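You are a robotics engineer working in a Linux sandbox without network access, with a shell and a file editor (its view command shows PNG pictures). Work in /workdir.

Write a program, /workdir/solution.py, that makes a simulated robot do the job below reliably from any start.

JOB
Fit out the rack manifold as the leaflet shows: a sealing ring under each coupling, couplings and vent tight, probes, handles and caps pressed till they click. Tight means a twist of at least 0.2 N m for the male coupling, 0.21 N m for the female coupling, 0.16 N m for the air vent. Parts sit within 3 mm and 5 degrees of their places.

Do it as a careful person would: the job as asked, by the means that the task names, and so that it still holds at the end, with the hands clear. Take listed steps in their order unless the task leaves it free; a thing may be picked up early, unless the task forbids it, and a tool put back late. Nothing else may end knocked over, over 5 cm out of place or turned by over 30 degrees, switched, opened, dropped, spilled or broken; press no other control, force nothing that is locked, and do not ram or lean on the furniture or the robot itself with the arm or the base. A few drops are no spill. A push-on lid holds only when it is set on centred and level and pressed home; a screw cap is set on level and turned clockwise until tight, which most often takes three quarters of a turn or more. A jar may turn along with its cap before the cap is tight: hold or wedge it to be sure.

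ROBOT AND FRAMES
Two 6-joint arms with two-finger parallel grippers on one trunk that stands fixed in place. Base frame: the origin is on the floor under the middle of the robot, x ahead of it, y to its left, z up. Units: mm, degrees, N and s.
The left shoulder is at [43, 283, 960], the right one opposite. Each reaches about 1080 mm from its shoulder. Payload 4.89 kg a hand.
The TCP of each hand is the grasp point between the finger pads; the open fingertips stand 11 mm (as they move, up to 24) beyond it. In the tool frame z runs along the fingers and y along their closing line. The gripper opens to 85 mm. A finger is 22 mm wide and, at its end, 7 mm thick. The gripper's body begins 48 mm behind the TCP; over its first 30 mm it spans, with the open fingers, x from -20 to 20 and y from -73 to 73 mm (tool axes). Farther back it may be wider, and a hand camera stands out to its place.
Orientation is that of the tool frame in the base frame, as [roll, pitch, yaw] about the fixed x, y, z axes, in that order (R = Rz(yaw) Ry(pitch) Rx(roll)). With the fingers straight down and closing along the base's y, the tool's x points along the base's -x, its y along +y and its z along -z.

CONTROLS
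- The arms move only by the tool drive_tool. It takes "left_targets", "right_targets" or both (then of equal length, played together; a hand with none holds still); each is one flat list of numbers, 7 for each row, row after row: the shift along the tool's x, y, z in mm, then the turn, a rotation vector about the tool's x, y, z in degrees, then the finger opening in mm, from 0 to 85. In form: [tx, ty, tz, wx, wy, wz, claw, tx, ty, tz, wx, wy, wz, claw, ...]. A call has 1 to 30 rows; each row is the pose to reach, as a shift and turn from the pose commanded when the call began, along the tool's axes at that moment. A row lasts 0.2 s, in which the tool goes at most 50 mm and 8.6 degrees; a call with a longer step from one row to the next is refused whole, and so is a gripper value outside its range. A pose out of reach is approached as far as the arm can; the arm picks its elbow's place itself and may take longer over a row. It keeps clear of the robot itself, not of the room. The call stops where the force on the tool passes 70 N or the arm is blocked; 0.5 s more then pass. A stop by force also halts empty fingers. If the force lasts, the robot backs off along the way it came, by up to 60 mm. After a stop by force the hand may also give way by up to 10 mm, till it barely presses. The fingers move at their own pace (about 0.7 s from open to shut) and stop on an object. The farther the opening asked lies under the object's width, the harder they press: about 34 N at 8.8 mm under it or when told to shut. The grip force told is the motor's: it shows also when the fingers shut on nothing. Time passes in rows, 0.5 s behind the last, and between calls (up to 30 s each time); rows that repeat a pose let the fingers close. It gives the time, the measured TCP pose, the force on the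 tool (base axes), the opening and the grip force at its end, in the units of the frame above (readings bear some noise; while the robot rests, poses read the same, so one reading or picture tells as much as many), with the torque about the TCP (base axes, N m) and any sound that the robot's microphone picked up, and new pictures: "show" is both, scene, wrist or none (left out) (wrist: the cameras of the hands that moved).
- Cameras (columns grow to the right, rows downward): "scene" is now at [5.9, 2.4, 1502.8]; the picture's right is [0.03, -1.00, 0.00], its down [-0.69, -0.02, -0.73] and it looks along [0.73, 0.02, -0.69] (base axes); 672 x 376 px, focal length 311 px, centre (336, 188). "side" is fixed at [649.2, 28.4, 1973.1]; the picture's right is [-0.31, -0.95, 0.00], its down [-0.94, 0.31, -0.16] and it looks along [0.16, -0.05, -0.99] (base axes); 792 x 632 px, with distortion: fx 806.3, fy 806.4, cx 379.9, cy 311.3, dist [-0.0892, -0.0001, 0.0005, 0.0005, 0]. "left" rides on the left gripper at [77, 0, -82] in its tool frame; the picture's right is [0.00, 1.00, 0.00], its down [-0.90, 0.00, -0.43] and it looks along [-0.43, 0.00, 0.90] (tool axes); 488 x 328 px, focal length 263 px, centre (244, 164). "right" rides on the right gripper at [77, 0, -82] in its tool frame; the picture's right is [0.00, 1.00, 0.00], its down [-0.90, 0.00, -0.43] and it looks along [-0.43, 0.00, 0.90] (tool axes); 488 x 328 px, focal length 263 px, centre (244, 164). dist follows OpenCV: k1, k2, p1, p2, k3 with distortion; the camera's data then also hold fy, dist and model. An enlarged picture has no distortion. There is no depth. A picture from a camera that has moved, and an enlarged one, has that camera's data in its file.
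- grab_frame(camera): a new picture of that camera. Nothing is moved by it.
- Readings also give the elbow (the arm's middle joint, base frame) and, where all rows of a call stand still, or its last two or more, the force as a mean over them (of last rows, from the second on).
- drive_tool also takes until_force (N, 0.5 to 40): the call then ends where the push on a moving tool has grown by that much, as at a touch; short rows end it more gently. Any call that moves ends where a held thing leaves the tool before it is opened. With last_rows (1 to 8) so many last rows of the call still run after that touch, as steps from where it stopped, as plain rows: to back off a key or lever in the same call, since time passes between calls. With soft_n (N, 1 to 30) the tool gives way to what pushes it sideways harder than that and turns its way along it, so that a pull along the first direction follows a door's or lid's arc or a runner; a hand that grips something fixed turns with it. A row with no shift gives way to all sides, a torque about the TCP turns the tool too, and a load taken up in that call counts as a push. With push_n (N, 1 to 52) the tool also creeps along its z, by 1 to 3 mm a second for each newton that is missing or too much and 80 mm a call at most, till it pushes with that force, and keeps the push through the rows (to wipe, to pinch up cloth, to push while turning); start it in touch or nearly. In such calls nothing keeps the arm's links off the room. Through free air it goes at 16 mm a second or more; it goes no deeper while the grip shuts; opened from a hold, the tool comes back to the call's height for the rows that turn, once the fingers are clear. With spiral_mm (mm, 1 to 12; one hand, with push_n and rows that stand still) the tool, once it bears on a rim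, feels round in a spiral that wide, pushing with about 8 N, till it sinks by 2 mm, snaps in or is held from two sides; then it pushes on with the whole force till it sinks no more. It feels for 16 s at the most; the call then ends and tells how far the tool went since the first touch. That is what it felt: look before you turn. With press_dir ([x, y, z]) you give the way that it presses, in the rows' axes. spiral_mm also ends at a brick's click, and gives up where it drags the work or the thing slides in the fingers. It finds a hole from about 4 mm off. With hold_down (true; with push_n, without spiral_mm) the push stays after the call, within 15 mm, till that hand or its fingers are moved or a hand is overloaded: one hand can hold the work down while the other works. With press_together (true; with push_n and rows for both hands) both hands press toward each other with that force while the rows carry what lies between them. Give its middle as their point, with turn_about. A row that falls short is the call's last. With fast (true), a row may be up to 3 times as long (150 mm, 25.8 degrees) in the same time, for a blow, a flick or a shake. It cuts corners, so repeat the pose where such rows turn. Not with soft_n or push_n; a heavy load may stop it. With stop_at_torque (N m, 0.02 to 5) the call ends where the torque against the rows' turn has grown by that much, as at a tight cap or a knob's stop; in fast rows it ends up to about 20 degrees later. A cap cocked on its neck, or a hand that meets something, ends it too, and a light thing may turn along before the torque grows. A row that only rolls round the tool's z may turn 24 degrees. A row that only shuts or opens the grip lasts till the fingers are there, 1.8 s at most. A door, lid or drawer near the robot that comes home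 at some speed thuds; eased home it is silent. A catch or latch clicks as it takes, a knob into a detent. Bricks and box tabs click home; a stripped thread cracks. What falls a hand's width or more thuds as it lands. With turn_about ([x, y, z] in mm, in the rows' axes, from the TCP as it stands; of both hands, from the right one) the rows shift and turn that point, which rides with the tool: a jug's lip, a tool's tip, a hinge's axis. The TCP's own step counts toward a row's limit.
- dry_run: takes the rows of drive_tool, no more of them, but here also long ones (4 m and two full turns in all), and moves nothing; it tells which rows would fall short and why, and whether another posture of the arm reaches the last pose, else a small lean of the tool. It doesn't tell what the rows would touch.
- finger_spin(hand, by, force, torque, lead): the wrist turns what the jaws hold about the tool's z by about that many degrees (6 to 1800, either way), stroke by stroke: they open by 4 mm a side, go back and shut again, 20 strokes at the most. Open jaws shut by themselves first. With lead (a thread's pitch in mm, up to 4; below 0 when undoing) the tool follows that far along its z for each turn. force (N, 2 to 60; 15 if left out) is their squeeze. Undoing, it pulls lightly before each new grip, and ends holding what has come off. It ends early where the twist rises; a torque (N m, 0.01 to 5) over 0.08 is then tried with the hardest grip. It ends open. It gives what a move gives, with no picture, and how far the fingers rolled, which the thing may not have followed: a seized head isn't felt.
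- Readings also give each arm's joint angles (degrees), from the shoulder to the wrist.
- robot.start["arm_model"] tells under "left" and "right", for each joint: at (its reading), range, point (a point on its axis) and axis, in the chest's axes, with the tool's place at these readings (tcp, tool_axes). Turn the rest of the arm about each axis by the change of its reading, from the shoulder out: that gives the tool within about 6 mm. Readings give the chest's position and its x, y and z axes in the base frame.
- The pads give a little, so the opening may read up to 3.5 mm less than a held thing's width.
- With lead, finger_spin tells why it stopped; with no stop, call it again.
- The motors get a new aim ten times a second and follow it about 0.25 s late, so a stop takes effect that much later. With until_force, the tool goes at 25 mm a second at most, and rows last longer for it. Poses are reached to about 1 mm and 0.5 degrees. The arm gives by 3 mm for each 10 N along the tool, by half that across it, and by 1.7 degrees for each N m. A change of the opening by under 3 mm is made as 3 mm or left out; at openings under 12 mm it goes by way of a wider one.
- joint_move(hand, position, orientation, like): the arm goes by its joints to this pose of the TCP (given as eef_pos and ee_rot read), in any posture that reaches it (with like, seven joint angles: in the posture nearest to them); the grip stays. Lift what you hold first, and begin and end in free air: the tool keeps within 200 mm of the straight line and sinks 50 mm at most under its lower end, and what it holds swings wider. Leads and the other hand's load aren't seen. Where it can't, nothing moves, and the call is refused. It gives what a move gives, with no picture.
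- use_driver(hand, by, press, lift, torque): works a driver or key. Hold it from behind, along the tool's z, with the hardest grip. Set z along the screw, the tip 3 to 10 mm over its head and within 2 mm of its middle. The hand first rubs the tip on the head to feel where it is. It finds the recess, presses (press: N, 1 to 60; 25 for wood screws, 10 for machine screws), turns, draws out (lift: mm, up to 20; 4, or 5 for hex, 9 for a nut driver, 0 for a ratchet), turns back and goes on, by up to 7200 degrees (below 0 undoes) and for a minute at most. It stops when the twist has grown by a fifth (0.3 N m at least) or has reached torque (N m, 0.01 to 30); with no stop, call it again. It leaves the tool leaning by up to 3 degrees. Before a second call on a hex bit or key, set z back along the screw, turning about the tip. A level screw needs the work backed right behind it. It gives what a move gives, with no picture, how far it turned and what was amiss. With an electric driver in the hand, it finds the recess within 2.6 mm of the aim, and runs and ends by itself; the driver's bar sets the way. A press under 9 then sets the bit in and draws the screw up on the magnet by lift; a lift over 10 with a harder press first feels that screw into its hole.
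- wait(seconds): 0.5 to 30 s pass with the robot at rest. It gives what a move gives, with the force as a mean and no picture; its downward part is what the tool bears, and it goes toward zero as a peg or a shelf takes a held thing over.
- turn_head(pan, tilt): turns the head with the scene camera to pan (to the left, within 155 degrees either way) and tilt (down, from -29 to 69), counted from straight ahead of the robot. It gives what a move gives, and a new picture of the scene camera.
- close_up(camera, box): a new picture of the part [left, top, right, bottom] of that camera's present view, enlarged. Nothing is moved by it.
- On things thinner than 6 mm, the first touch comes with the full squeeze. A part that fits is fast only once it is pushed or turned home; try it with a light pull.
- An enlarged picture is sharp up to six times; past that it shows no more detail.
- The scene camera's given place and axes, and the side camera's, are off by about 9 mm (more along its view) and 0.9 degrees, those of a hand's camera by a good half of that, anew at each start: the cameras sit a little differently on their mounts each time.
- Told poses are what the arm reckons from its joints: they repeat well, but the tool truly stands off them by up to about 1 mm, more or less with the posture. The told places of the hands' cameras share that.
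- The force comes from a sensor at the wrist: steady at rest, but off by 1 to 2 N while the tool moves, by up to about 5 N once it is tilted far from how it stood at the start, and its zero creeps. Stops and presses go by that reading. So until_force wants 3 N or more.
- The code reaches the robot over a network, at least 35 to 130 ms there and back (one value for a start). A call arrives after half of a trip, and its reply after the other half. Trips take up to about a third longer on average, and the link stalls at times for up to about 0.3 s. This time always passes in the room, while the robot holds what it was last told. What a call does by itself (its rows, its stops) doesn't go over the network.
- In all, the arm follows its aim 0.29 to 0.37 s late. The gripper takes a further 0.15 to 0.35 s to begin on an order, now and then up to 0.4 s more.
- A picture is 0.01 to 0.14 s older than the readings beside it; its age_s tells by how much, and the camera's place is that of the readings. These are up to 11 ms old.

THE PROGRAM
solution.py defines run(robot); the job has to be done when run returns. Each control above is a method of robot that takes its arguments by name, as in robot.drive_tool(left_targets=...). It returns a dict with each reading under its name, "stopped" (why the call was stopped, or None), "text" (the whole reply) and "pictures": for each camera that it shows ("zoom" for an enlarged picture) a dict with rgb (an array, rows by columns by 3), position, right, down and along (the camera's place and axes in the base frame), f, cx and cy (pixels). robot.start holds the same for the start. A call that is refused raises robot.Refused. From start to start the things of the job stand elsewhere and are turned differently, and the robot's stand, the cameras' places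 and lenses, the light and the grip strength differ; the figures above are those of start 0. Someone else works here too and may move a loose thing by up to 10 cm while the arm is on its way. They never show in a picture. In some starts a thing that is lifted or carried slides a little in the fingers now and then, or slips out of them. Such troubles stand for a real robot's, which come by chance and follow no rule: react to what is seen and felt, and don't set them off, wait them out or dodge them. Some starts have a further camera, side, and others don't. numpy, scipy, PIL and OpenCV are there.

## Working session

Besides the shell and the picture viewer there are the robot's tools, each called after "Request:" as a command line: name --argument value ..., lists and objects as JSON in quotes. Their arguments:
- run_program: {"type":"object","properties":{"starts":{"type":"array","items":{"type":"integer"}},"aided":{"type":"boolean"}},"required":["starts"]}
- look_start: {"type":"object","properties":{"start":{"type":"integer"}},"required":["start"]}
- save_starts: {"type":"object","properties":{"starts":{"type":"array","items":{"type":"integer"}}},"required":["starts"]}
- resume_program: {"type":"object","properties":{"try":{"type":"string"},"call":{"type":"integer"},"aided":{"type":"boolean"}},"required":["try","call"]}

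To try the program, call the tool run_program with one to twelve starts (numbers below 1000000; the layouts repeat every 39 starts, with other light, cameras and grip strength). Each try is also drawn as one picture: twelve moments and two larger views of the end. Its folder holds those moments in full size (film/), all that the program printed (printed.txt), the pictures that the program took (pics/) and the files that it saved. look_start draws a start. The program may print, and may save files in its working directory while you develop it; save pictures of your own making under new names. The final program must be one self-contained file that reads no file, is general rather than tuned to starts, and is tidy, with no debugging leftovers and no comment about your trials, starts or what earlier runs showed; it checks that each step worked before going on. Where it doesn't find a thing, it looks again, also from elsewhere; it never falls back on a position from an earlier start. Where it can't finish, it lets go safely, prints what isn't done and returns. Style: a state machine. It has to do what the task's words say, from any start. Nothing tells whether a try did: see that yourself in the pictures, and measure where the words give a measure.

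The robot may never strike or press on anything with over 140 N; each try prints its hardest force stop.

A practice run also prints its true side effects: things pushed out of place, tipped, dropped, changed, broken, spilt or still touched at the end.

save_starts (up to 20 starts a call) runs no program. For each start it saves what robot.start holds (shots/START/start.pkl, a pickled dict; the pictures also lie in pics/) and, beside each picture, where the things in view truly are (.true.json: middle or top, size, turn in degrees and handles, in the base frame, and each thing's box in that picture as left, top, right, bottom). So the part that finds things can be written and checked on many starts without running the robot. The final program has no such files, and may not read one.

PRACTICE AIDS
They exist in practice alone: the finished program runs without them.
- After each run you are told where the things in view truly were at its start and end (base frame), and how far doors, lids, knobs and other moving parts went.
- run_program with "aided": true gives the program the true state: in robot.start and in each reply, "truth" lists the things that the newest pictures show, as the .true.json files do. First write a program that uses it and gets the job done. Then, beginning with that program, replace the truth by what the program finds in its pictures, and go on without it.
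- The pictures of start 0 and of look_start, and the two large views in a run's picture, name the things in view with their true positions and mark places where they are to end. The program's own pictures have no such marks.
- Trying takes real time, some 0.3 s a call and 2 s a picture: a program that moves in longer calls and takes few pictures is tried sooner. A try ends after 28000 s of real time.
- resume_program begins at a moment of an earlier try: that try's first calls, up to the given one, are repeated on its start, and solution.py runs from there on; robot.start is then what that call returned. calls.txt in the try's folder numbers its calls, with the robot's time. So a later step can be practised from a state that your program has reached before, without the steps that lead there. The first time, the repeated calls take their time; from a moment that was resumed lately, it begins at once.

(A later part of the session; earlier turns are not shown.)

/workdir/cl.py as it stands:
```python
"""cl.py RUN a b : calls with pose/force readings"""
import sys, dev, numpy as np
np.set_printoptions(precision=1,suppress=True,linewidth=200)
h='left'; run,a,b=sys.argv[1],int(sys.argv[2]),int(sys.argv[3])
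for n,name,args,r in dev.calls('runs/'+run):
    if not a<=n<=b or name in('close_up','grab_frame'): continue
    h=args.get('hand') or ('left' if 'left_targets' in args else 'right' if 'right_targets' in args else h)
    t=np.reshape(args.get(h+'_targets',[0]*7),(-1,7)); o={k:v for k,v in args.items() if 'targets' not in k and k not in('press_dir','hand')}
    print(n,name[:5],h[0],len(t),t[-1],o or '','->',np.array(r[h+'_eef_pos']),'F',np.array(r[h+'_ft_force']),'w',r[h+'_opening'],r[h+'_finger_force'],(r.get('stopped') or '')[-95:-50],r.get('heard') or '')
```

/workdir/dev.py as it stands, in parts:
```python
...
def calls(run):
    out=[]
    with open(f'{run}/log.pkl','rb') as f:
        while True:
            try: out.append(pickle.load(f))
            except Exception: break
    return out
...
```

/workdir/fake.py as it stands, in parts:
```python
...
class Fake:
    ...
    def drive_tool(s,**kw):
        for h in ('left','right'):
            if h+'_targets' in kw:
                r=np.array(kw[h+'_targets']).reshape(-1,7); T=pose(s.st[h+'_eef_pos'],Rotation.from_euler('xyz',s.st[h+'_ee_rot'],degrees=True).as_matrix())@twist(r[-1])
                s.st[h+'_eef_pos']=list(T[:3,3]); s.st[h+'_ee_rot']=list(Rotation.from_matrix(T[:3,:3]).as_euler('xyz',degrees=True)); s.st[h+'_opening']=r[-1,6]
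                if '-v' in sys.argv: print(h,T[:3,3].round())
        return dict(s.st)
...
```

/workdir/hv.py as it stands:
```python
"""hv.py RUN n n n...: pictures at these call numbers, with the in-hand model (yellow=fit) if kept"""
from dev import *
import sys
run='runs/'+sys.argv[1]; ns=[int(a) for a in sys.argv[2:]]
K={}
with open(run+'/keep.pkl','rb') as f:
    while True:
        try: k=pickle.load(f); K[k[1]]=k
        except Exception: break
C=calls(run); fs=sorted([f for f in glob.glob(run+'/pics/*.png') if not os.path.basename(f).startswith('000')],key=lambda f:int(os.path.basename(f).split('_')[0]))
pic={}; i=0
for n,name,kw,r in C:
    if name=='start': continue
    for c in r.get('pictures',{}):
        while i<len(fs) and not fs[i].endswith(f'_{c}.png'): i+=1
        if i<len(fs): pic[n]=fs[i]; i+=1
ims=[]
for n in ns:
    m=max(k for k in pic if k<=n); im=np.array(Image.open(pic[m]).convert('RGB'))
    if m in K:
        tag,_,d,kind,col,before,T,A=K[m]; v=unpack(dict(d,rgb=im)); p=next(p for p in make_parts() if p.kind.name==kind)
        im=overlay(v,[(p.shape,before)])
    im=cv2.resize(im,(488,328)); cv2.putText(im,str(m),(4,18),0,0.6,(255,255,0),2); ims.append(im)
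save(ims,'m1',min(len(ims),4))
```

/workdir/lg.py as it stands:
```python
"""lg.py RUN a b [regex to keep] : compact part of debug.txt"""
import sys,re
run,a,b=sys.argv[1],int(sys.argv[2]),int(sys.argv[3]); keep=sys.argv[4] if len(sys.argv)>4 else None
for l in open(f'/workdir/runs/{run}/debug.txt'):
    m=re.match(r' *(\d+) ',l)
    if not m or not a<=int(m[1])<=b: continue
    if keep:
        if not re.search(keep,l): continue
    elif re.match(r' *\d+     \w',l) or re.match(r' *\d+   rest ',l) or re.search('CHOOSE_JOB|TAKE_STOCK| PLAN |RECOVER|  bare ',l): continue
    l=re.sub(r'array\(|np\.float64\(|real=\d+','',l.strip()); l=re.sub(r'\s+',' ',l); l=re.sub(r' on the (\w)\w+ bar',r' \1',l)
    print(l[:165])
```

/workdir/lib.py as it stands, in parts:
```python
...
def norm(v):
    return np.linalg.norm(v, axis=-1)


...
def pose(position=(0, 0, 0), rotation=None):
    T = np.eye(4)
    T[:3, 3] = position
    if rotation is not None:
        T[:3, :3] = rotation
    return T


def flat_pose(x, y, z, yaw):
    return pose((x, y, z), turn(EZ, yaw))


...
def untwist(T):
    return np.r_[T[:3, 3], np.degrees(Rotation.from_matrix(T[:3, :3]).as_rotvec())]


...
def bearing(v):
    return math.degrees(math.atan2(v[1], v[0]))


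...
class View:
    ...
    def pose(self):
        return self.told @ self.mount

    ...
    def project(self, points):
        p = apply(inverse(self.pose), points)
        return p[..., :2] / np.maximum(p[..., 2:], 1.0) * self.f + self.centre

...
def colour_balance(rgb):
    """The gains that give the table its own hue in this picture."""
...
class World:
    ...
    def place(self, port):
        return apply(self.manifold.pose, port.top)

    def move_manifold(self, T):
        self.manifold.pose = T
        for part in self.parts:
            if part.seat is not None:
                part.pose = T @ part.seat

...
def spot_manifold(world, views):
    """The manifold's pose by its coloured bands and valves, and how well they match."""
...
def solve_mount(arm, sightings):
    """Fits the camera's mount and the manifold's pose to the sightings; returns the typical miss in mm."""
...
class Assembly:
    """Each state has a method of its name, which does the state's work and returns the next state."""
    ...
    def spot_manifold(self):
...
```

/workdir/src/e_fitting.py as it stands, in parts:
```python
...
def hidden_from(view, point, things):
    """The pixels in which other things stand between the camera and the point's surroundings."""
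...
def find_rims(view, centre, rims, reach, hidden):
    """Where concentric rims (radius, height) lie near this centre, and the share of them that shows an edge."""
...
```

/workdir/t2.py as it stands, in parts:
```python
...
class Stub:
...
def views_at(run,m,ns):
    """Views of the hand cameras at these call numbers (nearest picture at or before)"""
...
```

Request:
resume_program --try "024_start27" --call 767

```text
start 27: the program ran to its end; ended at 1495 s after 22 calls; force stops 0; side effects: mf probe2 is still touched; picture: runs/025_start27/film.png
truly, at the start (base frame, mm): rack manifold middle [716.0, 15.0, 777.0], turned 146.0 degrees; small sealing ring middle [739.0, 244.0, 761.0], turned -91.0 degrees; large sealing ring middle [740.0, 299.0, 761.0], turned -91.0 degrees; small sealing ring middle [801.0, 243.0, 761.0], turned -91.0 degrees; large sealing ring middle [802.0, 298.0, 761.0], turned -91.0 degrees; male coupling middle [937.0, -319.0, 752.0], turned 119.0 degrees; small dust cap middle [596.0, -215.0, 750.0], turned -81.0 degrees; female coupling middle [925.0, -241.0, 754.0], turned 77.0 degrees; large dust cap middle [602.0, -408.0, 747.0], turned 141.0 degrees; temperature probe middle [866.0, 379.0, 759.0], turned 116.0 degrees; valve handle middle [947.0, 313.0, 747.0], turned 23.0 degrees; male coupling middle [652.0, -198.0, 752.0], turned -121.0 degrees; small dust cap middle [974.0, 68.0, 750.0], turned -48.0 degrees; female coupling middle [721.0, -225.0, 764.0], turned -96.0 degrees; large dust cap middle [843.0, -204.0, 757.0], turned -46.0 degrees; temperature probe middle [675.0, 299.0, 749.0], turned -81.0 degrees
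truly, at the end (base frame, mm): rack manifold middle [716.0, 15.0, 777.0], turned 147.0 degrees; small sealing ring middle [717.0, -36.0, 806.0], turned -153.0 degrees; large sealing ring middle [662.0, 0.0, 806.0], turned -63.0 degrees; small sealing ring middle [763.0, 34.0, 806.0], turned -79.0 degrees; large sealing ring middle [708.0, 70.0, 806.0], turned -113.0 degrees; male coupling middle [763.0, 34.0, 825.0], turned -122.0 degrees; small dust cap middle [596.0, -215.0, 750.0], turned -81.0 degrees; female coupling middle [709.0, 70.0, 827.0], turned 77.0 degrees; large dust cap middle [602.0, -408.0, 747.0], turned 141.0 degrees; temperature probe middle [866.0, 379.0, 759.0], turned -135.0 degrees; valve handle middle [947.0, 313.0, 747.0], turned 23.0 degrees; male coupling middle [717.0, -36.0, 825.0], turned -115.0 degrees; small dust cap middle [974.0, 68.0, 750.0], turned -48.0 degrees; female coupling middle [662.0, 0.0, 827.0], turned 122.0 degrees; large dust cap middle [843.0, -204.0, 757.0], turned -46.0 degrees; temperature probe middle [620.0, 27.0, 822.0], turned 51.0 degrees
push 15 lean 0 {} F rad -3.6 side -0.1 z 15.2 | d rad -0.1 side -0.1 z -1.0  
   ease F rad 0.1 side 0.1 z -0.1 | d rad -0.2 side 0.1 z 0.0  
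push 15 lean 0.1 {} F rad -2.9 side 0.0 z 15.4 | d rad -0.6 side 0.2 z -1.8  
   ease F rad 0.2 side -0.0 z 0.9 | d rad -0.7 side 0.3 z -1.7  
push 15 lean 0.2 {} F rad -0.5 side 0.3 z 14.3 | d rad -1.0 side 0.2 z -2.0  
   ease F rad 0.7 side 0.3 z 0.6 | d rad -1.1 side 0.2 z -2.0  
push 25 lean 0.1 {} F rad -2.7 side -0.8 z 26.6 | d rad -0.8 side 0.3 z -2.5  
   ease F rad 0.9 side 0.1 z 0.4 | d rad -0.7 side 0.3 z -2.5  
push 25 lean 0.2 {} F rad -1.5 side -0.6 z 25.2 | d rad -1.4 side 0.2 z -3.4  
   ease F rad 0.7 side -0.0 z -0.1 | d rad -1.4 side 0.4 z -3.4  
push 25 lean 0.3 {} F rad 0.6 side -1.7 z 23.3 | d rad -3.4 side 0.2 z -7.7 snap 
   ease F rad 0.5 side -0.8 z 0.2 | d rad -2.1 side 0.6 z -7.5  
push 35 lean 0.1 {} F rad -2.9 side 0.1 z 36.6 | d rad -2.1 side 0.3 z -7.7  
   ease F rad 0.4 side -0.7 z 0.2 | d rad -1.9 side 0.3 z -7.6  
push 45 lean 0.1 {} F rad -6.3 side -0.4 z 46.9 | d rad -2.2 side 0.2 z -7.8  
   ease F rad -0.0 side 0.3 z 0.0 | d rad -1.9 side 0.4 z -7.6  
push 45 lean 0.2 {} F rad 1.1 side 0.4 z 45.7 | d rad -2.4 side 0.3 z -7.8  
   ease F rad 1.0 side -0.3 z 2.5 | d rad -2.0 side 0.3 z -7.6  
push 45 lean 0.0 {} F rad -7.7 side -0.2 z 45.9 | d rad -2.2 side 0.2 z -7.8  
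   ease F rad 0.2 side -0.4 z -0.2 | d rad -3.2 side 0.5 z -7.0  
push 35 lean 0 {'soft_n': 1} F rad 0.7 side -1.4 z 33.4 | d rad -3.3 side 0.5 z -8.1  
   ease F rad 0.6 side -0.1 z 0.2 | d rad -6.3 side 0.7 z -7.7
```

```bash
cd /workdir; cat > solution.py <<'E'
import numpy as np
from scipy.spatial.transform import Rotation
def run(robot):
    s=robot.start; p=np.array(s['left_eef_pos']); rot=lambda s:Rotation.from_euler('xyz',s['left_ee_rot'],degrees=True); R=rot(s).as_matrix()
    out=(p-(43,283,0))*(1,1,0); out/=np.linalg.norm(out); side=np.cross((0,0,1),out)
    def say(tag,r):
        F=np.array(r['left_ft_force']); d=np.array(r['left_eef_pos'])-p; w=(rot(r)*rot(s).inv()).as_rotvec(degrees=True)
        print(tag,'F %.1f %.1f %.1f'%(F@out,F@side,F[2]),'| d %.1f %.1f %.1f'%(d@out,d@side,d[2]),'| w %.1f %.1f %.1f'%(w@out,w@side,w[2]),r.get('heard') or '',(r['stopped'] or '')[:60])
    def push(f,lean,rows=6,**k):
        d=np.array([0,0,-1.])-lean*out; d/=np.linalg.norm(d)
        r=robot.drive_tool(left_targets=[0,0,0,0,0,0,0]*rows,push_n=f,press_dir=(d@R).tolist(),**k)
        say(f'push {f} lean {lean} {k}',r)
        d=np.array([0,0,-1.])-0.2*out
        say('   ease',robot.drive_tool(left_targets=[*(-0.5*f*d@R),0,0,0,0]*3))
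    for f in (15,25,35,45,52): push(f,0,8,soft_n=1)
E
```

```text
(no output)
```

Request:
resume_program --try "024_start27" --call 767

```text
start 27: the program ran to its end; ended at 1478 s after 10 calls; force stops 0; side effects: mf probe2 is still touched; picture: runs/026_start27/film.png
truly, at the start (base frame, mm): rack manifold middle [716.0, 15.0, 777.0], turned 146.0 degrees; small sealing ring middle [739.0, 244.0, 761.0], turned -91.0 degrees; large sealing ring middle [740.0, 299.0, 761.0], turned -91.0 degrees; small sealing ring middle [801.0, 243.0, 761.0], turned -91.0 degrees; large sealing ring middle [802.0, 298.0, 761.0], turned -91.0 degrees; male coupling middle [937.0, -319.0, 752.0], turned 119.0 degrees; small dust cap middle [596.0, -215.0, 750.0], turned -81.0 degrees; female coupling middle [925.0, -241.0, 754.0], turned 77.0 degrees; large dust cap middle [602.0, -408.0, 747.0], turned 141.0 degrees; temperature probe middle [866.0, 379.0, 759.0], turned 116.0 degrees; valve handle middle [947.0, 313.0, 747.0], turned 23.0 degrees; male coupling middle [652.0, -198.0, 752.0], turned -121.0 degrees; small dust cap middle [974.0, 68.0, 750.0], turned -48.0 degrees; female coupling middle [721.0, -225.0, 764.0], turned -96.0 degrees; large dust cap middle [843.0, -204.0, 757.0], turned -46.0 degrees; temperature probe middle [675.0, 299.0, 749.0], turned -81.0 degrees
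truly, at the end (base frame, mm): rack manifold middle [716.0, 15.0, 777.0], turned 147.0 degrees; large sealing ring middle [662.0, 0.0, 806.0], turned -63.0 degrees; large sealing ring middle [708.0, 70.0, 806.0], turned -113.0 degrees; male coupling middle [763.0, 34.0, 825.0], turned -122.0 degrees; small dust cap middle [596.0, -215.0, 750.0], turned -81.0 degrees; female coupling middle [709.0, 70.0, 827.0], turned 77.0 degrees; large dust cap middle [602.0, -408.0, 747.0], turned 141.0 degrees; temperature probe middle [866.0, 379.0, 759.0], turned -135.0 degrees; valve handle middle [947.0, 313.0, 747.0], turned 23.0 degrees; male coupling middle [717.0, -36.0, 825.0], turned -115.0 degrees; small dust cap middle [974.0, 68.0, 750.0], turned -48.0 degrees; female coupling middle [662.0, 0.0, 827.0], turned 122.0 degrees; large dust cap middle [843.0, -204.0, 757.0], turned -46.0 degrees; temperature probe middle [621.0, 27.0, 822.0], turned 51.0 degrees; valve handle middle [693.0, 423.0, 747.0], turned 9.0 degrees; air vent middle [575.0, 58.0, 826.0], turned -44.0 degrees
push 15 lean 0 {'soft_n': 1} F -0.5 -0.6 14.0 | d -0.5 -0.2 -2.1 | w 0.3 0.3 0.0  
   ease F -0.1 -0.7 0.1 | d 0.4 0.5 -1.9 | w 0.3 0.6 0.0  
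push 25 lean 0 {'soft_n': 1} F -1.1 -1.4 24.9 | d 0.1 -0.2 -3.3 | w 0.5 0.3 0.0  
   ease F -0.2 -1.4 -0.2 | d 1.2 0.4 -2.4 | w 0.6 0.9 -0.0  
push 35 lean 0 {'soft_n': 1} F -2.5 -1.5 34.4 | d 0.5 0.4 -7.8 | w 0.4 0.9 -0.0 snap 
   ease F 0.2 -0.5 -0.4 | d 1.3 0.6 -7.7 | w 0.4 1.8 -0.0  
push 45 lean 0 {'soft_n': 1} F -1.1 0.3 44.7 | d 0.6 0.4 -7.9 | w 0.5 0.8 0.0  
   ease F 0.3 -0.3 0.2 | d 2.0 0.8 -7.5 | w 0.4 2.0 -0.0  
push 52 lean 0 {'soft_n': 1} F 0.4 -1.5 51.2 | d 1.5 0.9 -7.9 | w 0.2 1.1 -0.0  
   ease F -0.8 -0.1 0.6 | d 2.4 1.4 -7.6 | w 0.2 2.5 -0.0
```

```bash
cd /workdir; sed -n 1,240p src/g_world.py
```

```text
# ---------------------------------------------------------------------------
# What is known of the table and the things on it
# ---------------------------------------------------------------------------

DEBUG = False


class World:
    AREA = np.array([(400.0, -720.0), (1160.0, 720.0)])
    MISTAKEN_FOR = {"red": ("red",), "blue": ("blue",), "brass": ("brass", "orange", "tan"),
                    "orange": ("orange", "brass", "tan", "red"), "green": ("green", "brass"),
                    "white": ("white", "steel", "tan", "print", "hand")}

    def __init__(self):
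        self.level = 740.0
        self.manifold = Thing("manifold", manifold_shape())
        self.fixtures, self.reserved = [], []
        self.table = ConvexHull(list(itertools.product(*self.AREA.T))).equations
        self.parts = make_parts()

    def known(self, *without):
        return [t for t in [self.manifold] + self.fixtures + self.parts if t.pose is not None and t not in without]

    def loose(self):
        return [part for part in self.parts if part.seat is None]

    def place(self, port):
        return apply(self.manifold.pose, port.top)

    def move_manifold(self, T):
        self.manifold.pose = T
        for part in self.parts:
            if part.seat is not None:
                part.pose = T @ part.seat

    def gaps(self, points, things, limit=25.0):
        """The distance of each point from these things, up to the limit."""
        flat = np.reshape(points, (-1, 3))
        gaps = np.full(len(flat), limit)
        low, high = flat.min(0), flat.max(0)
        for thing in things:
            if norm(thing.middle - thing.middle.clip(low, high)) < thing.shape.radius + limit:
                local = apply(inverse(thing.pose), flat)
                near = ((local > thing.shape.low - limit) & (local < thing.shape.high + limit)).all(1)
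                gaps[near] = np.minimum(gaps[near], thing.shape.gaps(local[near]).min(-1))
        return gaps.reshape(np.shape(points)[:-1])

    def clearance(self, points, things, limit=25.0):
        return np.minimum(self.gaps(points, things, limit), points[..., 2] - self.level)

    def on_table(self, points, margin):
        return (points[..., :2] @ self.table[:, :2].T + self.table[:, 2] < -margin).all(-1)

    def sights(self, views, point, *without):
        """The views that show this point best, one for each eye, each with its hidden pixels."""
        def worth(view):
            centred = 1 - (abs(view.project(point) / view.size * 2 - 1) ** 4).max()
            return view.scale(point) * centred
        best = {tuple(np.round(v.eye / 20)): v for v in sorted((v for v in views if v.shows(point, 2)), key=worth)}
        return [(view, hidden_from(view, point, self.known(*without))) for view in sorted(best.values(), key=worth)[::-1][:3]]

    def settle(self, part, start, sights, thorough=False):
        """The part's best pose near this one, how good it is and how much of it is in sight."""
        lean = 2 if part.kind in RINGS else 18 if len(sights) > 1 else 6
        slack = (8, 8, 6 if len(sights) > 1 else 2, lean, lean, 25)
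        pivot = pose(apply(start, part.shape.middle))
        tilts = [(0, 0)] + [(a, b) for a in (-22, 0, 22) for b in (-22, 0, 22) if thorough and (a or b)]
        results = []
        for a, b in tilts:
            T = pivot @ twist([0, 0, 2 * bool(a or b), a, b, 0]) @ inverse(pivot) @ start
            T = refine(part.shape, T, sights, slack)
            quality, seen = judge(part.shape, T, sights)
            sunk = -self.clearance(apply(T, part.shape.skin(5.0)), [self.manifold] + self.fixtures, 3.0).min()
            results.append((T, quality - 0.05 * max(sunk - 2.5, 0) - 0.01 * bool(a or b), seen))
        return max(results, key=lambda r: r[1])

    def rested(self, part):
        """The pose near the part's own in which it rests flat on what is under it, or None."""
        up = part.pose[2, :3]
        ups = [EZ, -EZ] + ([EY, -EY] if part.kind is HANDLE else [] if part.kind in (MALE, FEMALE) else [unit(up * (1, 1, 0))])
        level = part.pose[:3, :3] @ max(ups, key=lambda way: way @ up)
        lean = angle_between(level, EZ)
        T = pose(part.middle, turn(np.cross(level, EZ), lean) @ part.pose[:3, :3]) @ pose(-part.shape.middle)
        points = apply(T, part.shape.corners)
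        sole = points[points[:, 2] < points[:, 2].min() + 0.3]
        sole = (sole + sole.mean(0)) / 2
        drop = self.clearance(sole, [self.manifold] + self.fixtures, 6.0).min()
        return shifted(T, -drop * EZ) if lean < (25 if part.kind in RINGS else 14) and abs(drop) < 5 else None

    def centre_post(self, ring):
        """Shifts the tray so that the post which bears this ring stands right under it."""
        for tray in (fixture for fixture in self.fixtures if fixture.name == "tray"):
            for post in tray.shape.pieces[1:]:
                off = ring.middle - apply(tray.pose, post.middle + post.half[2] * EZ)
                if norm(off[:2]) < 6.5 and -1 < off[2] < 7:
                    tray.pose = shifted(tray.pose, off * (1, 1, 0))

    def tidy(self, part, views):
        """Turns a measured pose the way the part's ends show, and lays it flat where the pictures allow that."""
        sights = self.sights(views, part.middle, part)
        if part.kind in RINGS:
            self.centre_post(part)
        elif part.kind is PROBE and sights:
            T, quality, _ = self.settle(part, part.pose @ part.end_for_end(), sights)
            as_it_is, other_way = stand_out(part.shape, (part.pose, T), sights)
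            if DEBUG: log('  ends', part.name, '%.2f %.2f' % (as_it_is, other_way), 'q %.2f %.2f' % (part.quality, quality))
            if quality > part.quality - 0.15 and other_way > as_it_is:
                part.pose, part.quality = T, quality
        T = self.rested(part)
        if T is not None:
            afloat, T = (refine(part.shape, T, sights, slack, (2, 1.5, 1)) for slack in (LEVEL, FLAT))
            alone = self.gaps(apply(T, part.shape.skin(4.0)) + 3 * EZ, self.known(part)).min() > 2.5
            quality = judge(part.shape, afloat, sights)[0]
            if DEBUG: log('  rest', part.name, apply(T, part.shape.middle) - part.middle, 'lean %.1f' % angle_between(T[2, :3], part.pose[2, :3]), 'q %.2f -> %.2f' % (part.quality, quality), alone)
            if quality > part.quality - (0.25 if alone else 0.07):
                part.pose, part.quality = T, quality
        if part.kind in CAPS and sights and is_reversed(part, sights):
            part.pose = part.pose @ part.end_for_end()

    def displaced(self, view):
        """The fixed things in whose place this view shows bare table."""
        hand = cover(view, [apply(t.pose, piece.corners) for t in view.gripper for piece in t.shape.pieces], 4)
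        bare = (view.contrasts["table"] > 0.5) & (view.colours[..., 1] > 0.55) & ~hand
        for thing in [self.manifold] + [fixture for fixture in self.fixtures if fixture.name != "leaflet"]:
            tops = [piece for piece in thing.shape.pieces if piece.half[0] > 50 and piece.half[1] > 15]
            points = np.vstack([piece.middle + (piece.half - (8, 8, 0)) * (level_shifts(1, 0.2) + EZ) for piece in tops])
            share = lookup(bare, view.project(apply(thing.pose, points))).mean()
            if DEBUG and share > 0.01: log('  bare', thing.name, '%.2f' % share)
            if share > (0.25 if thing is self.manifold else 0.15):
                yield thing

    def confirm(self, views):
        """Measures the loose parts that two of these views should show; those that have gone become unknown."""
        for part in self.loose():
            sights = self.sights(views, part.middle, part) if part.pose is not None else []
            sights = [sight for sight in sights if judge(part.shape, part.pose, [sight])[1] > 0.6]
            if sights:
                T, quality, _ = self.settle(part, part.pose, sights)
                if quality < max(0.4, part.quality - 0.2):
                    if DEBUG: log('  gone', part.name, part.middle, 'q %.2f was %.2f' % (quality, part.quality))
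                    part.lose(part.middle)
                elif len(sights) > 1:
                    part.pose, part.quality = T, quality
                    yield part

    def strays(self, view, colour):
        """The patches of a colour that no known thing accounts for, as (size in mm2, place, pixels)."""
        lumps = [apply(t.pose, p.corners) for t in self.known() + view.gripper for p in t.shape.pieces
                 if p.paint in self.MISTAKEN_FOR[colour]]
        scale = view.scale(view.on_level(view.size / 2, self.level))
        mask = (view.contrasts[colour] > 0.6) & ~cover(view, lumps, 2 + 3 * scale)
        count, labels, stats, centres = cv2.connectedComponentsWithStats(mask.astype(np.uint8))
        found, tall = [], [fixture for fixture in self.fixtures if fixture.name != "tray"]
        for k in range(1, count):
            point = view.on_level(centres[k], self.level + 14)
            size = stats[k, cv2.CC_STAT_AREA] / view.scale(point) ** 2
            if 60 < size < 4000 and self.on_table(point, 0) and self.gaps(point, tall) > -2:
                found.append((size, point, np.argwhere(labels == k)[:, ::-1].astype(np.float32)))
        return found

    def levels_under(self, view, pixel):
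        """The heights on which a part at this pixel may rest, from the lowest up."""
        heights = np.arange(self.level + 80, self.level, -1.0)
        points = np.array([view.on_level(pixel, z + 4) - 4 * EZ for z in heights])
        inside = self.gaps(points, [self.manifold] + self.fixtures) < 0.5
        top = heights[inside.argmax()] if inside.any() else self.level
        return sorted({self.level, top} | ({self.level + 10, self.level + 20} if 5 < top - self.level < 25 else set()))

    def identify(self, views, view, pixels, parts):
        """The part and pose that best explain a patch, as (quality, part, pose)."""
        levels = self.levels_under(view, pixels.mean(0))
        centre = view.on_level(pixels.mean(0), levels[-1] + 6)
        outline = cv2.convexHull(pixels)
        reach = np.ptp(pixels, axis=0).max() / view.scale(centre) / 2 + 3
        shifts = level_shifts(reach, 2.2)
        margin = -2.5 * view.scale(centre)
        shifts = shifts[[cv2.pointPolygonTest(outline, tuple(p), True) > margin for p in view.project(centre + shifts)]]
        sights, results = self.sights(views, centre), []
        for part in parts if sights else []:
            starts = []
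            for level in levels:
                for T in part.resting(0, 0, level):
                    middle = view.on_level(pixels.mean(0), apply(T, part.shape.middle)[2])
                    starts.append(shifted(T, middle * (1, 1, 0)))
            fits = [self.settle(part, start, sights) for score, start in search(part.shape, starts, shifts, sights[:2], 3)
                    if score > 0.12]
            if fits:
                if part.kind not in RINGS:
                    fits.append(self.settle(part, max(fits, key=lambda fit: fit[1])[0] @ part.end_for_end(), sights))
                T, quality, seen = max(fits, key=lambda fit: fit[1])
                if 0.25 < quality < 0.7:
                    T, quality, seen = self.settle(part, T, sights, True)
                explained = (lookup(draw(part.shape, T, view, 9)[0], pixels) > 0).mean()
                results.append((quality * min(seen / 0.6, 1), explained, part, T))
        if DEBUG: log('  identify', centre, [(p.name, round(q, 2), round(e, 2)) for q, e, p, T in results])
        quality, _, part, T = max(results, key=lambda r: r[0] * (0.3 + r[1]), default=(0.0, 0.0, None, None))
        return quality, part, T

    def take_stock(self, views):
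        """Brings the loose parts up to date with these close views."""
        settled = list(self.confirm(views))
        for colour in self.MISTAKEN_FOR:
            tried = []
            while open_parts := [p for p in self.loose() if p.colour == colour and p not in settled]:
                patches = [(size, point, view, pixels) for view in views for size, point, pixels in self.strays(view, colour)
                           if all(norm(point - p) > 14 for p in tried) and view.shows(point, 20 * view.scale(point))
                           and len(self.sights(views, point)) > 1]
                if not patches:
                    break
                _, point, view, pixels = max(patches, key=lambda patch: patch[0])
                open_parts.sort(key=lambda p: 0.0 if p.pose is None else norm(p.middle - point), reverse=True)
                quality, part, T = self.identify(views, view, pixels, list({p.kind: p for p in open_parts}.values()))
                if part is not None and quality > (0.4 if part.pose is None else 0.55):
                    part.pose, part.quality = T, quality
                    settled.append(part)
                else:
                    tried.append(point)
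        for part in settled:
            self.tidy(part, views)


def is_reversed(cap, sights):
    """Whether the end of the cap that shows best is open where it should be closed, or the other way round."""
    ends = [(side * cap.pose[:3, 2] @ unit(view.eye - cap.middle), side, view, hidden)
            for view, hidden in sights for side in (-1, 1)]
    facing, side, view, hidden = max(ends, key=lambda end: end[0])
    height, bore = cap.shape.high[2] * (side > 0), BORES[cap.kind]
    shades = []
    for radii in (bore * np.array([0.45, 0.65, 0.85]), [(bore + cap.shape.high[0]) / 2]):
        pixels = view.project(apply(cap.pose, np.vstack([circle(radius, height) for radius in radii])))
        shades.append(sample(view.colours.max(2), pixels)[~lookup(hidden, pixels, True)])
    if facing < 0.3 or min(map(len, shades)) < 20:
        return False
    ratio = np.percentile(shades[0], 15) / np.percentile(shades[1], 40)
    if DEBUG: log('  cap end', cap.name, 'side', side, 'facing %.2f ratio %.2f' % (facing, ratio))
    return (ratio < 0.92) == (side > 0)
```

```bash
cd /workdir && sed -n 1,76p src/j_survey.py; sed -n 108,150p src/j_survey.py; sed -n '/^def inspect/,$p' src/j_survey.py
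```

```text
# ---------------------------------------------------------------------------
# Finding the manifold, calibrating the hand cameras on it, and surveying the table
# ---------------------------------------------------------------------------

MARKS = manifold_marks()


def spot_manifold(world, views):
    """The manifold's pose by its coloured bands and valves, and how well they match."""
    band = MARKS.pieces[0].middle
    shifts = level_shifts(12, 3.0)
    results = [(None, 0.0)]
    for view in views:
        patches = {}
        for colour in BAR_Y:
            _, _, stats, centres = cv2.connectedComponentsWithStats((view.contrasts[colour] > 0.5).astype(np.uint8))
            points = view.on_level(centres[1:], world.level + BAR_TOP)
            sizes = stats[1:, cv2.CC_STAT_AREA] / np.array([view.scale(p) for p in points]) ** 2
            patches[colour] = points[world.on_table(points, 0) & (sizes > 120)] if len(points) else []
        for red, blue in itertools.product(patches["red"], patches["blue"]):
            if abs(norm(red - blue) - 2 * BAR_Y["red"]) < 28:
                sights = [(v, hidden_from(v, red, [])) for v in views if v.shows((red + blue) / 2)]
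                starts = [pose(red, turn(EZ, bearing(red - blue) - 90 + yaw)) @ pose(-band) for yaw in range(-20, 21, 4)]
                for score, T in search(MARKS, [shifted(T, (world.level - T[2, 3]) * EZ) for T in starts], shifts, sights, 1):
                    results.append((refine(MARKS, T, sights, FLAT), score))
    return max(results, key=lambda r: r[1])


def sight_ports(arm, ports, reach):
    """Close-ups of the ports in view, as (view, port, pixel of its middle)."""
    world, found = arm.world, []
    for port in ports:
        centre = world.place(port)
        if arm.camera.outlook().shows(centre, 25):
            view = arm.camera.close_up(centre, 2 * (port.rims[1][0] + reach) + 8)
            at, support = find_rims(view, centre, port.rims, reach, hidden_from(view, centre, world.known(world.manifold)))
            if support > 0.4:
                found.append((view, port, view.project(at)))
    return found


def solve_mount(arm, sightings):
    """Fits the camera's mount and the manifold's pose to the sightings; returns the typical miss in mm."""
    world = arm.world
    before = world.manifold.pose

    def misses(x):
        mount, T = twist(x[:6]), before @ flat_pose(*x[6:])
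        out = []
        for view, port, pixel in sightings:
            view.mount, point = mount, apply(T, port.top)
            out.append((view.project(point) - pixel) / view.scale(point))
        return np.concatenate(out)

    slack = np.array([6, 6, 12, 0.7, 0.7, 0.7, 30, 30, 0.01, 5])
    fit = least_squares(lambda x: np.r_[misses(x), 0.15 * x / slack], np.r_[untwist(arm.camera.mount), np.zeros(4)],
                        loss="soft_l1", f_scale=0.3)
    arm.camera.mount = twist(fit.x[:6])
    world.move_manifold(before @ flat_pose(*fit.x[6:]))
    return float(np.percentile(abs(misses(fit.x)), 80))


def find_manifold(arm):
    """Looks at the place where the manifold should be and finds its rough pose."""
    world, eyes = arm.world, []
    for distance in (330, 420):
        view = arm.look(apply(world.manifold.pose, MARKS.middle * (0.5, 1, 1)), distance, 0.9 * distance, eyes)
        T, score = spot_manifold(world, [view])
        if score > 0.35:
            world.move_manifold(T)
            return view
        eyes.append(view.eye)
    raise Setback(f"the {arm.name} camera does not see the manifold")

                return world.place(port)
    return world.manifold.middle


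def touch_table(arm, spot):
    """Feels the table at a free spot, since the arm's reckoning of heights changes with its span."""
    T = fingertips_on(arm, spot)
    if T is not None:
        arm.travel(shifted(T, 22 * EZ), 0)
        error = touch_down(arm, T, 6)
        if DEBUG: log('  table', arm.name, spot, 'error %.1f' % error, arm.heights)
        if abs(error) < 3.5:
            arm.correct(spot, -error * EZ)
        arm.rise(30)


def calibrate(arm):
    """Finds how the hand's camera sits; returns the manifold's pose as this arm has it, and where it was touched."""
    world = arm.world
    arm.camera.balance = colour_balance(find_manifold(arm).rgb)
    spot = min((apply(world.manifold.pose, (x, 0, 66.6)) for x in (0, 30, 60, 90)),
               key=lambda p: abs(arm.span(p) - 700))
    out = unit((spot - arm.base) * (1, 1, 0))
    side = np.cross(EZ, out)
    ports = sorted(RIMMED_PORTS, key=lambda port: norm(world.place(port) - spot))[:5]
    sightings = []
    for ahead, aside, distance, roll, lean in ((0, 0, 150, 0, 0), (0, 55, 150, 100, 0), (-60, 0, 150, 180, 0),
                                               (0, -55, 150, -100, 0), (0, 0, 110, -100, 25), (0, 0, 75, 60, 0)):
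        R = turn(-side, lean) @ frame(-EZ, heading(bearing(side) + roll))
        arm.travel(arm.within_reach(pose(spot + ahead * out + aside * side - distance * R[:, 2], R)), 85)
        sightings += sight_ports(arm, ports, 16 if len(sightings) < 6 else 6)
        if sightings:
            solve_mount(arm, sightings)
    if len(sightings) < 10:
        raise Setback(f"the {arm.name} camera sees too few ports")
    touched = touch_level(arm)
    miss = solve_mount(arm, sightings)
    if DEBUG: log('calibrated', arm.name, len(sightings), 'miss %.2f' % miss, untwist(arm.camera.mount), 'level %.1f' % world.level, world.manifold.pose[:3, 3], '%.2f' % bearing(world.manifold.pose[:3, 0]))
    if miss > 0.8:
        raise Setback(f"the {arm.name} camera's calibration does not add up")
    return world.manifold.pose, touched


def inspect(arm, point):
    """Looks closely at a place from two sides and takes stock of the parts there."""
    world, views = arm.world, []
    for _ in range(2):
        arm.travel(arm.vantage(point, 235, [view.eye for view in views[:1]], world.loose()), 85)
        whole = arm.camera.picture()
        for thing in world.displaced(whole):
            raise Upset(f"the {thing.name} has been moved")
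        spots = [part.middle for part in world.loose() if part.pose is not None and norm(part.middle - point) < 70]
        spots += [spot for colour in world.MISTAKEN_FOR for _, spot, _ in world.strays(whole, colour) if norm(spot - point) < 125]
        taken = []
        for spot in sorted([point] + spots, key=lambda p: norm(p - point))[:9]:
            if whole.shows(spot, 25) and not any(view.shows(spot, 34 * view.scale(spot)) for view in taken):
                taken.append(arm.camera.close_up(spot, 115))
        views += taken
    world.take_stock(views)
    return views


def leads(world, views):
    """Places where the views show something that may be one of the missing parts, the likeliest first."""
    colours = {part.colour for part in world.loose() if part.pose is None}
    found = [(size, spot, colour) for view in views for colour in colours for size, spot, _ in world.strays(view, colour)]
    votes = [sum(min(size, 300) for size, other, paint in found if paint == colour and norm(other - spot) < 20)
             / max(sum(view.shows(spot, 20) for view in views), 1) for _, spot, colour in found]
    return [found[k][1] for k in np.argsort(votes)[::-1]]


def hiding_places(world):
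    """Places that the overview shows badly: round the manifold and the cartons, and the table's near side."""
    spots = [apply(world.manifold.pose, (x, y, 0)) for x in (-100, 100) for y in (-70, 70)]
    spots += [apply(carton.pose, (x, 0, 0)) for carton in world.fixtures if carton.name == "carton" for x in (-90, 90)]
    spots += [np.array([world.AREA[0, 0] + 60, y, world.level]) for y in (-450, -150, 150, 450)]
    return sorted(spots, key=lambda spot: spot[1])
```

```bash
cd /workdir && python3 lg.py 024_start32 0 170 | cut -c1-170 | head -20; echo; python3 lg.py 024_start31 600 700 | cut -c1-170 | grep -v "rest \|in hand"; python3 cl.py 024_start31 672 677 | cut -c1-200; python3 cl.py 024_start24 524 527 | cut -c1-200; python3 hv.py 024_start32 50 52 56 60 66 72 78 84
```

```text
0 SPOT_MANIFOLD left t=0 
3 scene score 0.88
3 CALIBRATE left t=8 
46 calibrated left 27 miss 0.22 [-2.37 -7.24 3.26 -0.51 0.11 -0.08] level 740.9 [ 712.01 -102.46 740.87] 176.05
85 SETBACK CALIBRATE None | the right camera sees too few ports
85 SPOT_MANIFOLD right t=108 
87 scene score 0.88
87 CALIBRATE right t=113 
124 SETBACK CALIBRATE None | the right camera sees too few ports
124 SPOT_MANIFOLD right t=155 
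126 scene score 0.87
126 CALIBRATE right t=161 
168 calibrated right 24 miss 0.23 [-2.78 3.57 -4.87 -0.27 -0.22 -0.22] level 739.6 [ 710.81 -101.04 739.56] 176.13
168 SURVEY right t=210 

603 located blue female coupling ([ 559.44, -180.08, 770.43]), [-0., -0., 1.]), 0.81)
603 FIT right t=1087 
605 place blue female coupling s [-0.79 0.44 0. ] q 0.72
605 ring [ 0.55 -0.91 0. ] q 0.58
607 pre-grasp blue female coupling q 0.53 seen 1.00 moved 0.3 turn 0.0
611 grip blue female coupling width 28.8 of 28.6 force 28.6 tilt 0 cost 0.2 patch on pad [ 0. 0. -8.5] miss [-0.25 0.04 0.32]
621 lowered blue female coupling s left 6.3 of 10.5 [0.32 0.52] F [ 0.1 2. -3.3]
621 SCREW right t=1114 
622 spin the grip shut on nothing 180.0 2 z 855.6 open 0.0
624 SETBACK SCREW blue female coupling s | the blue female coupling s does not get tight
625 FEEL_SEAT right blue female coupling s t=1142 
629 top blue female coupling s proud -inf
630 SETBACK FEEL_SEAT blue female coupling s | the blue female coupling s does not sit in its place
630 SEARCH right t=1154 
641 identify [800.56 17.84 745.92] [('blue large cap', 0.3), 0.77)), ('blue handle', 0.05), 0.26)), ('blue small cap', 0.2), 0.43)), ('blue female coupling', 0.85), 
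641 identify [811.95 0.23 787.92] []
641 LOCATE right blue female coupling s t=1168 
648 located blue female coupling ([790.93, 10.82, 770.42]), [ 0., 0., -1.]), 0.81)
648 moves right False None None
648 moves left False None None
648 moves right True None 7.2
648 MOVE_PART right t=1176 
650 pre-grasp blue female coupling q 0.87 seen 0.99 moved 0.3 turn 0.3
653 grip blue female coupling width 20.0 of 20.6 force 35.7 tilt 0 cost 7.2 patch on pad [-2. 0. -3.] miss [-0.23 -0.05 0.43]
660 set down blue female coupling True dz 0.1 F [-0.5 -0.3 1.1] tilt 0 [478.43 58.47 816.46]
663 LOCATE right blue female coupling s t=1204 
672 located blue female coupling ([478.76, 59.48, 770.42]), [ 0., -0., -1.]), 0.85)
672 moves left False None 4.3
672 MOVE_PART left t=1220 
674 pre-grasp blue female coupling q 0.82 seen 1.00 moved 0.3 turn 0.2
677 SETBACK MOVE_PART blue female coupling s | the left arm was stopped: it fell short of its goal
678 SPOT_MANIFOLD left t=1231 
682 scene score 0.49
682 SURVEY left t=1239 
673 drive l 14 [-32.7 -64.8  72.8   4.9  59.9  -8.4  40.6]  -> [465.2  57.2 826. ] F [ 1.5 -3.5 -2.8] w 40.5 0.0  
675 drive l 2 [-17.3  -0.   10.    0.    0.    0.   40.6]  -> [465.3  57.3 807. ] F [ 2.3 -3.7 -2.8] w 40.5 0.0  
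676 drive l 8 [-34.6  -0.   20.    0.    0.    0.   40.6] {'until_force': 7} -> [465.   57.2 787.9] F [ 2.  -3.6 -1.9] w 40.5 0.0  
677 wait l 1 [0 0 0 0 0 0 0] {'seconds': 0.5} -> [465.   57.2 787.9] F [ 1.6 -3.5 -2.2] w 40.5 0.2  
525 drive r 2 [-16.3   0.   11.7   0.    0.    0.   24. ]  -> [ 443.6 -136.3  804.2] F [-1.4 -0.3  1.7] w 23.7 0.1  
526 drive r 8 [-32.5   0.   23.3   0.    0.    0.   24. ] {'until_force': 7} -> [ 443.5 -136.6  785.3] F [-1.  -0.1  1.5] w 23.7 0.0  
527 wait r 1 [0 0 0 0 0 0 0] {'seconds': 0.5} -> [ 443.5 -136.6  785.4] F [-0.8 -0.4  1.6] w 23.7 0.0  
```

View /workdir/pics/m1.png

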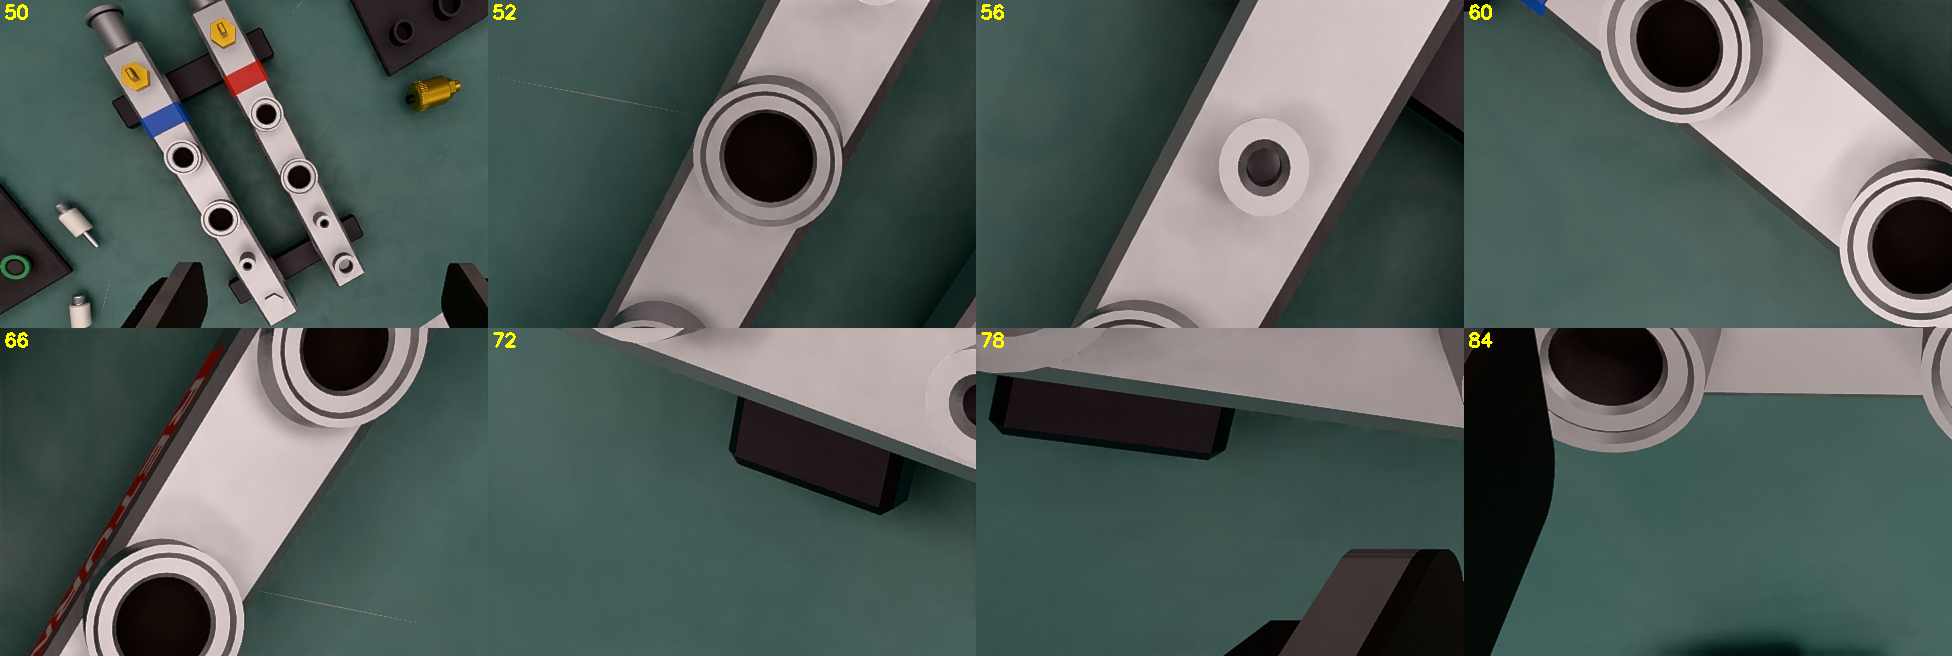

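```bash
cd /workdir && cat > t25.py <<'E'
from t2 import *
for run,ns in (('024_start31',(676,)),('024_start24',(526,))):
    for n,name,kw,r in calls('runs/'+run):
        if n in ns:
            h='left' if 'left_targets' in kw else 'right'
            print(run,r['stopped'],'|',r.get('text','')[:300],r[h+'_joint angles'],r[h+'_elbow'],r[h+'_ee_rot'])
run='024_start32'; m=Assembly(Stub(32)); W=m.world; a=m.arms[1]; W.level=740.9
W.move_manifold(flat_pose(712,-102.5,740.9,176.05))
vs=views_at(run,m,range(47,58)); a.camera.balance=colour_balance(vs[0].rgb); vs=views_at(run,m,range(47,58))
T,s=spot_manifold(W,vs[:1]); print(T[:3,3],bearing(T[:3,0]),s); W.move_manifold(T); S=[]
for v in vs[1:]:
    port=min(RIMMED_PORTS,key=lambda p:norm(v.project(W.place(p))-v.size/2)); c=W.place(port)
    at,q=find_rims(v,c,port.rims,16,hidden_from(v,c,[])); print(port.x,port.y,at-c,round(q,2))
    if q>0.4: S.append((v,port,v.project(at)))
print(solve_mount(a,S),untwist(a.camera.mount),W.manifold.pose[:3,3])
E
python3 t25.py; sed -n '/^def find_rims/,$p' src/e_fitting.py; cat src/b_kinematics.py | sed -n 5,70p
```

```text
024_start31 None | clock: 1226.7
left_eef_pos: [465.0, 57.2, 787.9]
left_ee_rot: [179.4, -60.0, 10.1]
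left_ft_force: [2.0, -3.6, -1.9]
left_wrist_torque: [0.26, -0.09, 0.47]
left_opening: 40.5
left_finger_force: 0.0
left_joint angles: [45.9, 50.6, 0.0, 126.0, 221.1, 135.4, -143.8]
left_elbow: [283.0, 179.1, 1230.0]
le [45.9, 50.6, 0.0, 126.0, 221.1, 135.4, -143.8] [283.0, 179.1, 1230.0] [179.4, -60.0, 10.1]
024_start24 None | clock: 765.7
left_eef_pos: [400.6, 599.9, 1009.9]
left_ee_rot: [-179.8, 0.1, 180.0]
left_ft_force: [1.0, -0.7, 0.3]
left_wrist_torque: [0.08, 0.13, 0.02]
left_opening: 85.3
left_finger_force: 0.0
left_joint angles: [-48.3, -15.4, 0.0, 122.8, 107.4, 89.8, -48.3]
left_elbow: [-10.0, 331.0, 1369.8]
rig [36.1, 48.6, 0.0, 140.0, 234.9, 122.7, -152.8] [313.1, -227.0, 1241.2] [180.0, -54.5, -5.5]
[ 709.9  -106.78  740.9 ] 176.02508109611094 0.9165646527942858
38.2 42.0 [-5.11  7.97  0.  ] 0.58
38.2 -42.0 [-5.24  4.73  0.  ] 0.56
-26.7 42.0 [-7.61  8.26  0.  ] 0.49
-26.7 -42.0 [-6.71  5.66  0.  ] 0.84
88.1 42.0 [-2.83  8.21  0.  ] 0.95
0.2542135500281622 [ -0.29   1.72 -12.81   1.58  -0.18  -0.07] [ 698.41 -104.37  740.9 ]
def find_rims(view, centre, rims, reach, hidden):
    """Where concentric rims (radius, height) lie near this centre, and the share of them that shows an edge."""
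    scale, ray = view.scale(centre), unit(centre - view.eye)
    points = np.vstack([circle(radius, z, count=48) for radius, z in rims])
    tangents = unit(np.cross(EZ, points))
    normals = unit(view.project(centre + points + 0.1 * tangents) - view.project(centre + points))[:, ::-1] * (1, -1)
    light = np.log(cv2.GaussianBlur(view.colours.mean(2), (0, 0), max(0.14 * scale, 0.8)))
    slopes = [np.where(hidden, 0, cv2.Sobel(light, cv2.CV_32F, *way) * scale / 8) for way in ((1, 0), (0, 1))]
    steps = np.arange(-reach * scale, reach * scale + 1, max(0.3 * scale, 1.0))
    moves = np.stack(np.meshgrid(steps, steps), -1).reshape(-1, 1, 2)
    best = (-1.0, centre)
    for depth in np.arange(-1.5, 1.6, 0.75) * reach * (reach > 4):
        at = centre + ray * depth
        pixels = view.project(at + points)[::2] + moves
        slope = sum(lookup(s, pixels) * normals[::2, k] for k, s in enumerate(slopes))
        score = np.minimum(abs(slope), 0.15).mean(1)
        if score.max() > best[0]:
            found = view.eye + view.rays(view.project(at) + moves[score.argmax(), 0]) * norm(at - view.eye)
            best = (score.max(), found)
    at, support = best[1], 0.0
    for near in (0.7, 0.5, 0.4):
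        pixels = view.project(at + points)
        offsets, strength = find_edges(np.log(view.colours), pixels, normals, max(near * scale, 1.2))
        weights = ((strength - 0.04) / 0.12).clip(0, 1) * ~lookup(hidden, pixels, True)
        edge = Match(view, points, pixels + normals * offsets[:, None], normals, weights)
        at = at + adjust(lambda x: edge.misses(pose(at + x)), np.zeros(3), (3, 3, 3), weights, 0.15)
        support = (weights * (abs(edge.misses(pose(at))) < 0.1 + 0.7 / scale)).mean()
    return view.on_level(view.project(at), centre[2]), support

class Kinematics:
    """Closed-form model of one arm in its elbow-up posture; the left arm mirrors the right."""

    def __init__(self, model, chest):
        point, axis = np.array(model["point"]), np.array(model["axis"])
        self.mirror = np.array([1.0, -np.sign(point[0, 1]), 1.0])
        self.base = (point[0] + chest) * self.mirror
        self.limits = np.array(model["range"])[[0, 1, 3, 4, 5, 6]]
        across = unit(axis[1])
        in_plane = lambda v: norm(v - (v @ across) * across)
        self.upper = in_plane(point[3] - point[1])
        self.fore = in_plane(point[4] - point[3])
        self.side = abs((point[5] - point[0]) @ across)
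        self.wrist_side = abs((point[5] - point[4]) @ across)
        tcp = np.array(model["tcp"])
        self.wrist = abs((tcp - point[5]) @ unit(axis[5]))
        self.hand = abs((tcp - point[5]) @ unit(axis[6]))

    def solve(self, poses):
        """Joint angles, spare reach in mm, and the wrist and elbow points for an array of poses."""
        T = np.asarray(poses)
        x, z = T[..., :3, 0] * self.mirror, T[..., :3, 2] * self.mirror
        centre = T[..., :3, 3] * self.mirror - self.hand * z - self.base
        span = np.maximum(norm(centre[..., :2]), self.side + 1)
        q1 = np.arctan2(centre[..., 1], centre[..., 0]) - np.arcsin(self.side / span)
        out = np.stack([np.cos(q1), np.sin(q1), 0 * q1], -1)
        across = np.cross(EZ, out)
        q5 = np.arccos(np.clip((z * across).sum(-1), -1, 1))
        link = unit(np.cross(z, across))
        pitch = np.arctan2(-link[..., 2], (link * out).sum(-1))
        knuckle = centre - self.wrist * link
        r, h = (knuckle * out).sum(-1), knuckle[..., 2]
        reach = np.hypot(r, h)
        bend = (reach ** 2 - self.upper ** 2 - self.fore ** 2) / (2 * self.upper * self.fore)
        q3 = np.arccos(np.clip(bend, -1, 1))
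        q2 = np.arctan2(r, h) - np.arctan2(self.fore * np.sin(q3), self.upper + self.fore * np.cos(q3))
        q6 = np.arctan2((np.cross(-link, x) * z).sum(-1), -(link * x).sum(-1))
        joints = np.degrees(np.stack([q1, q2, q3, q2 + q3 - pitch, q5, q6], -1))
        elbow = self.upper * (np.sin(q2)[..., None] * out + np.cos(q2)[..., None] * EZ)
        points = np.stack([centre, knuckle, knuckle - self.wrist_side * across, elbow], -2)
        return joints, self.upper + self.fore - reach, (points + self.base) * self.mirror

    def reaches(self, poses, spare=8.0):
        joints, slack, _ = self.solve(poses)
        within = ((joints > self.limits[:, 0] + 4) & (joints < self.limits[:, 1] - 4)).all(-1)
        return within & (slack > spare) & (slack < 560) & (abs(joints[..., 4] - 82) < 57)

    def forward(self, joints):
        q1, q2, q3, q4, q5, q6 = joints
        out = heading(q1)
        across = np.cross(EZ, out)
        ray = lambda a: math.sin(math.radians(a)) * out + math.cos(math.radians(a)) * EZ
        link = ray(q2 + q3 - q4 + 90)
        z = turn(link, 90 - q5) @ -ray(q2 + q3 - q4)
        x = turn(z, q6) @ -link
        position = (self.base + self.upper * ray(q2) + self.fore * ray(q2 + q3) + self.side * across
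                    + self.wrist * link + self.hand * z)
        x, z = x * self.mirror, z * self.mirror
        return pose(position * self.mirror, np.stack([x, np.cross(z, x), z], -1))
```

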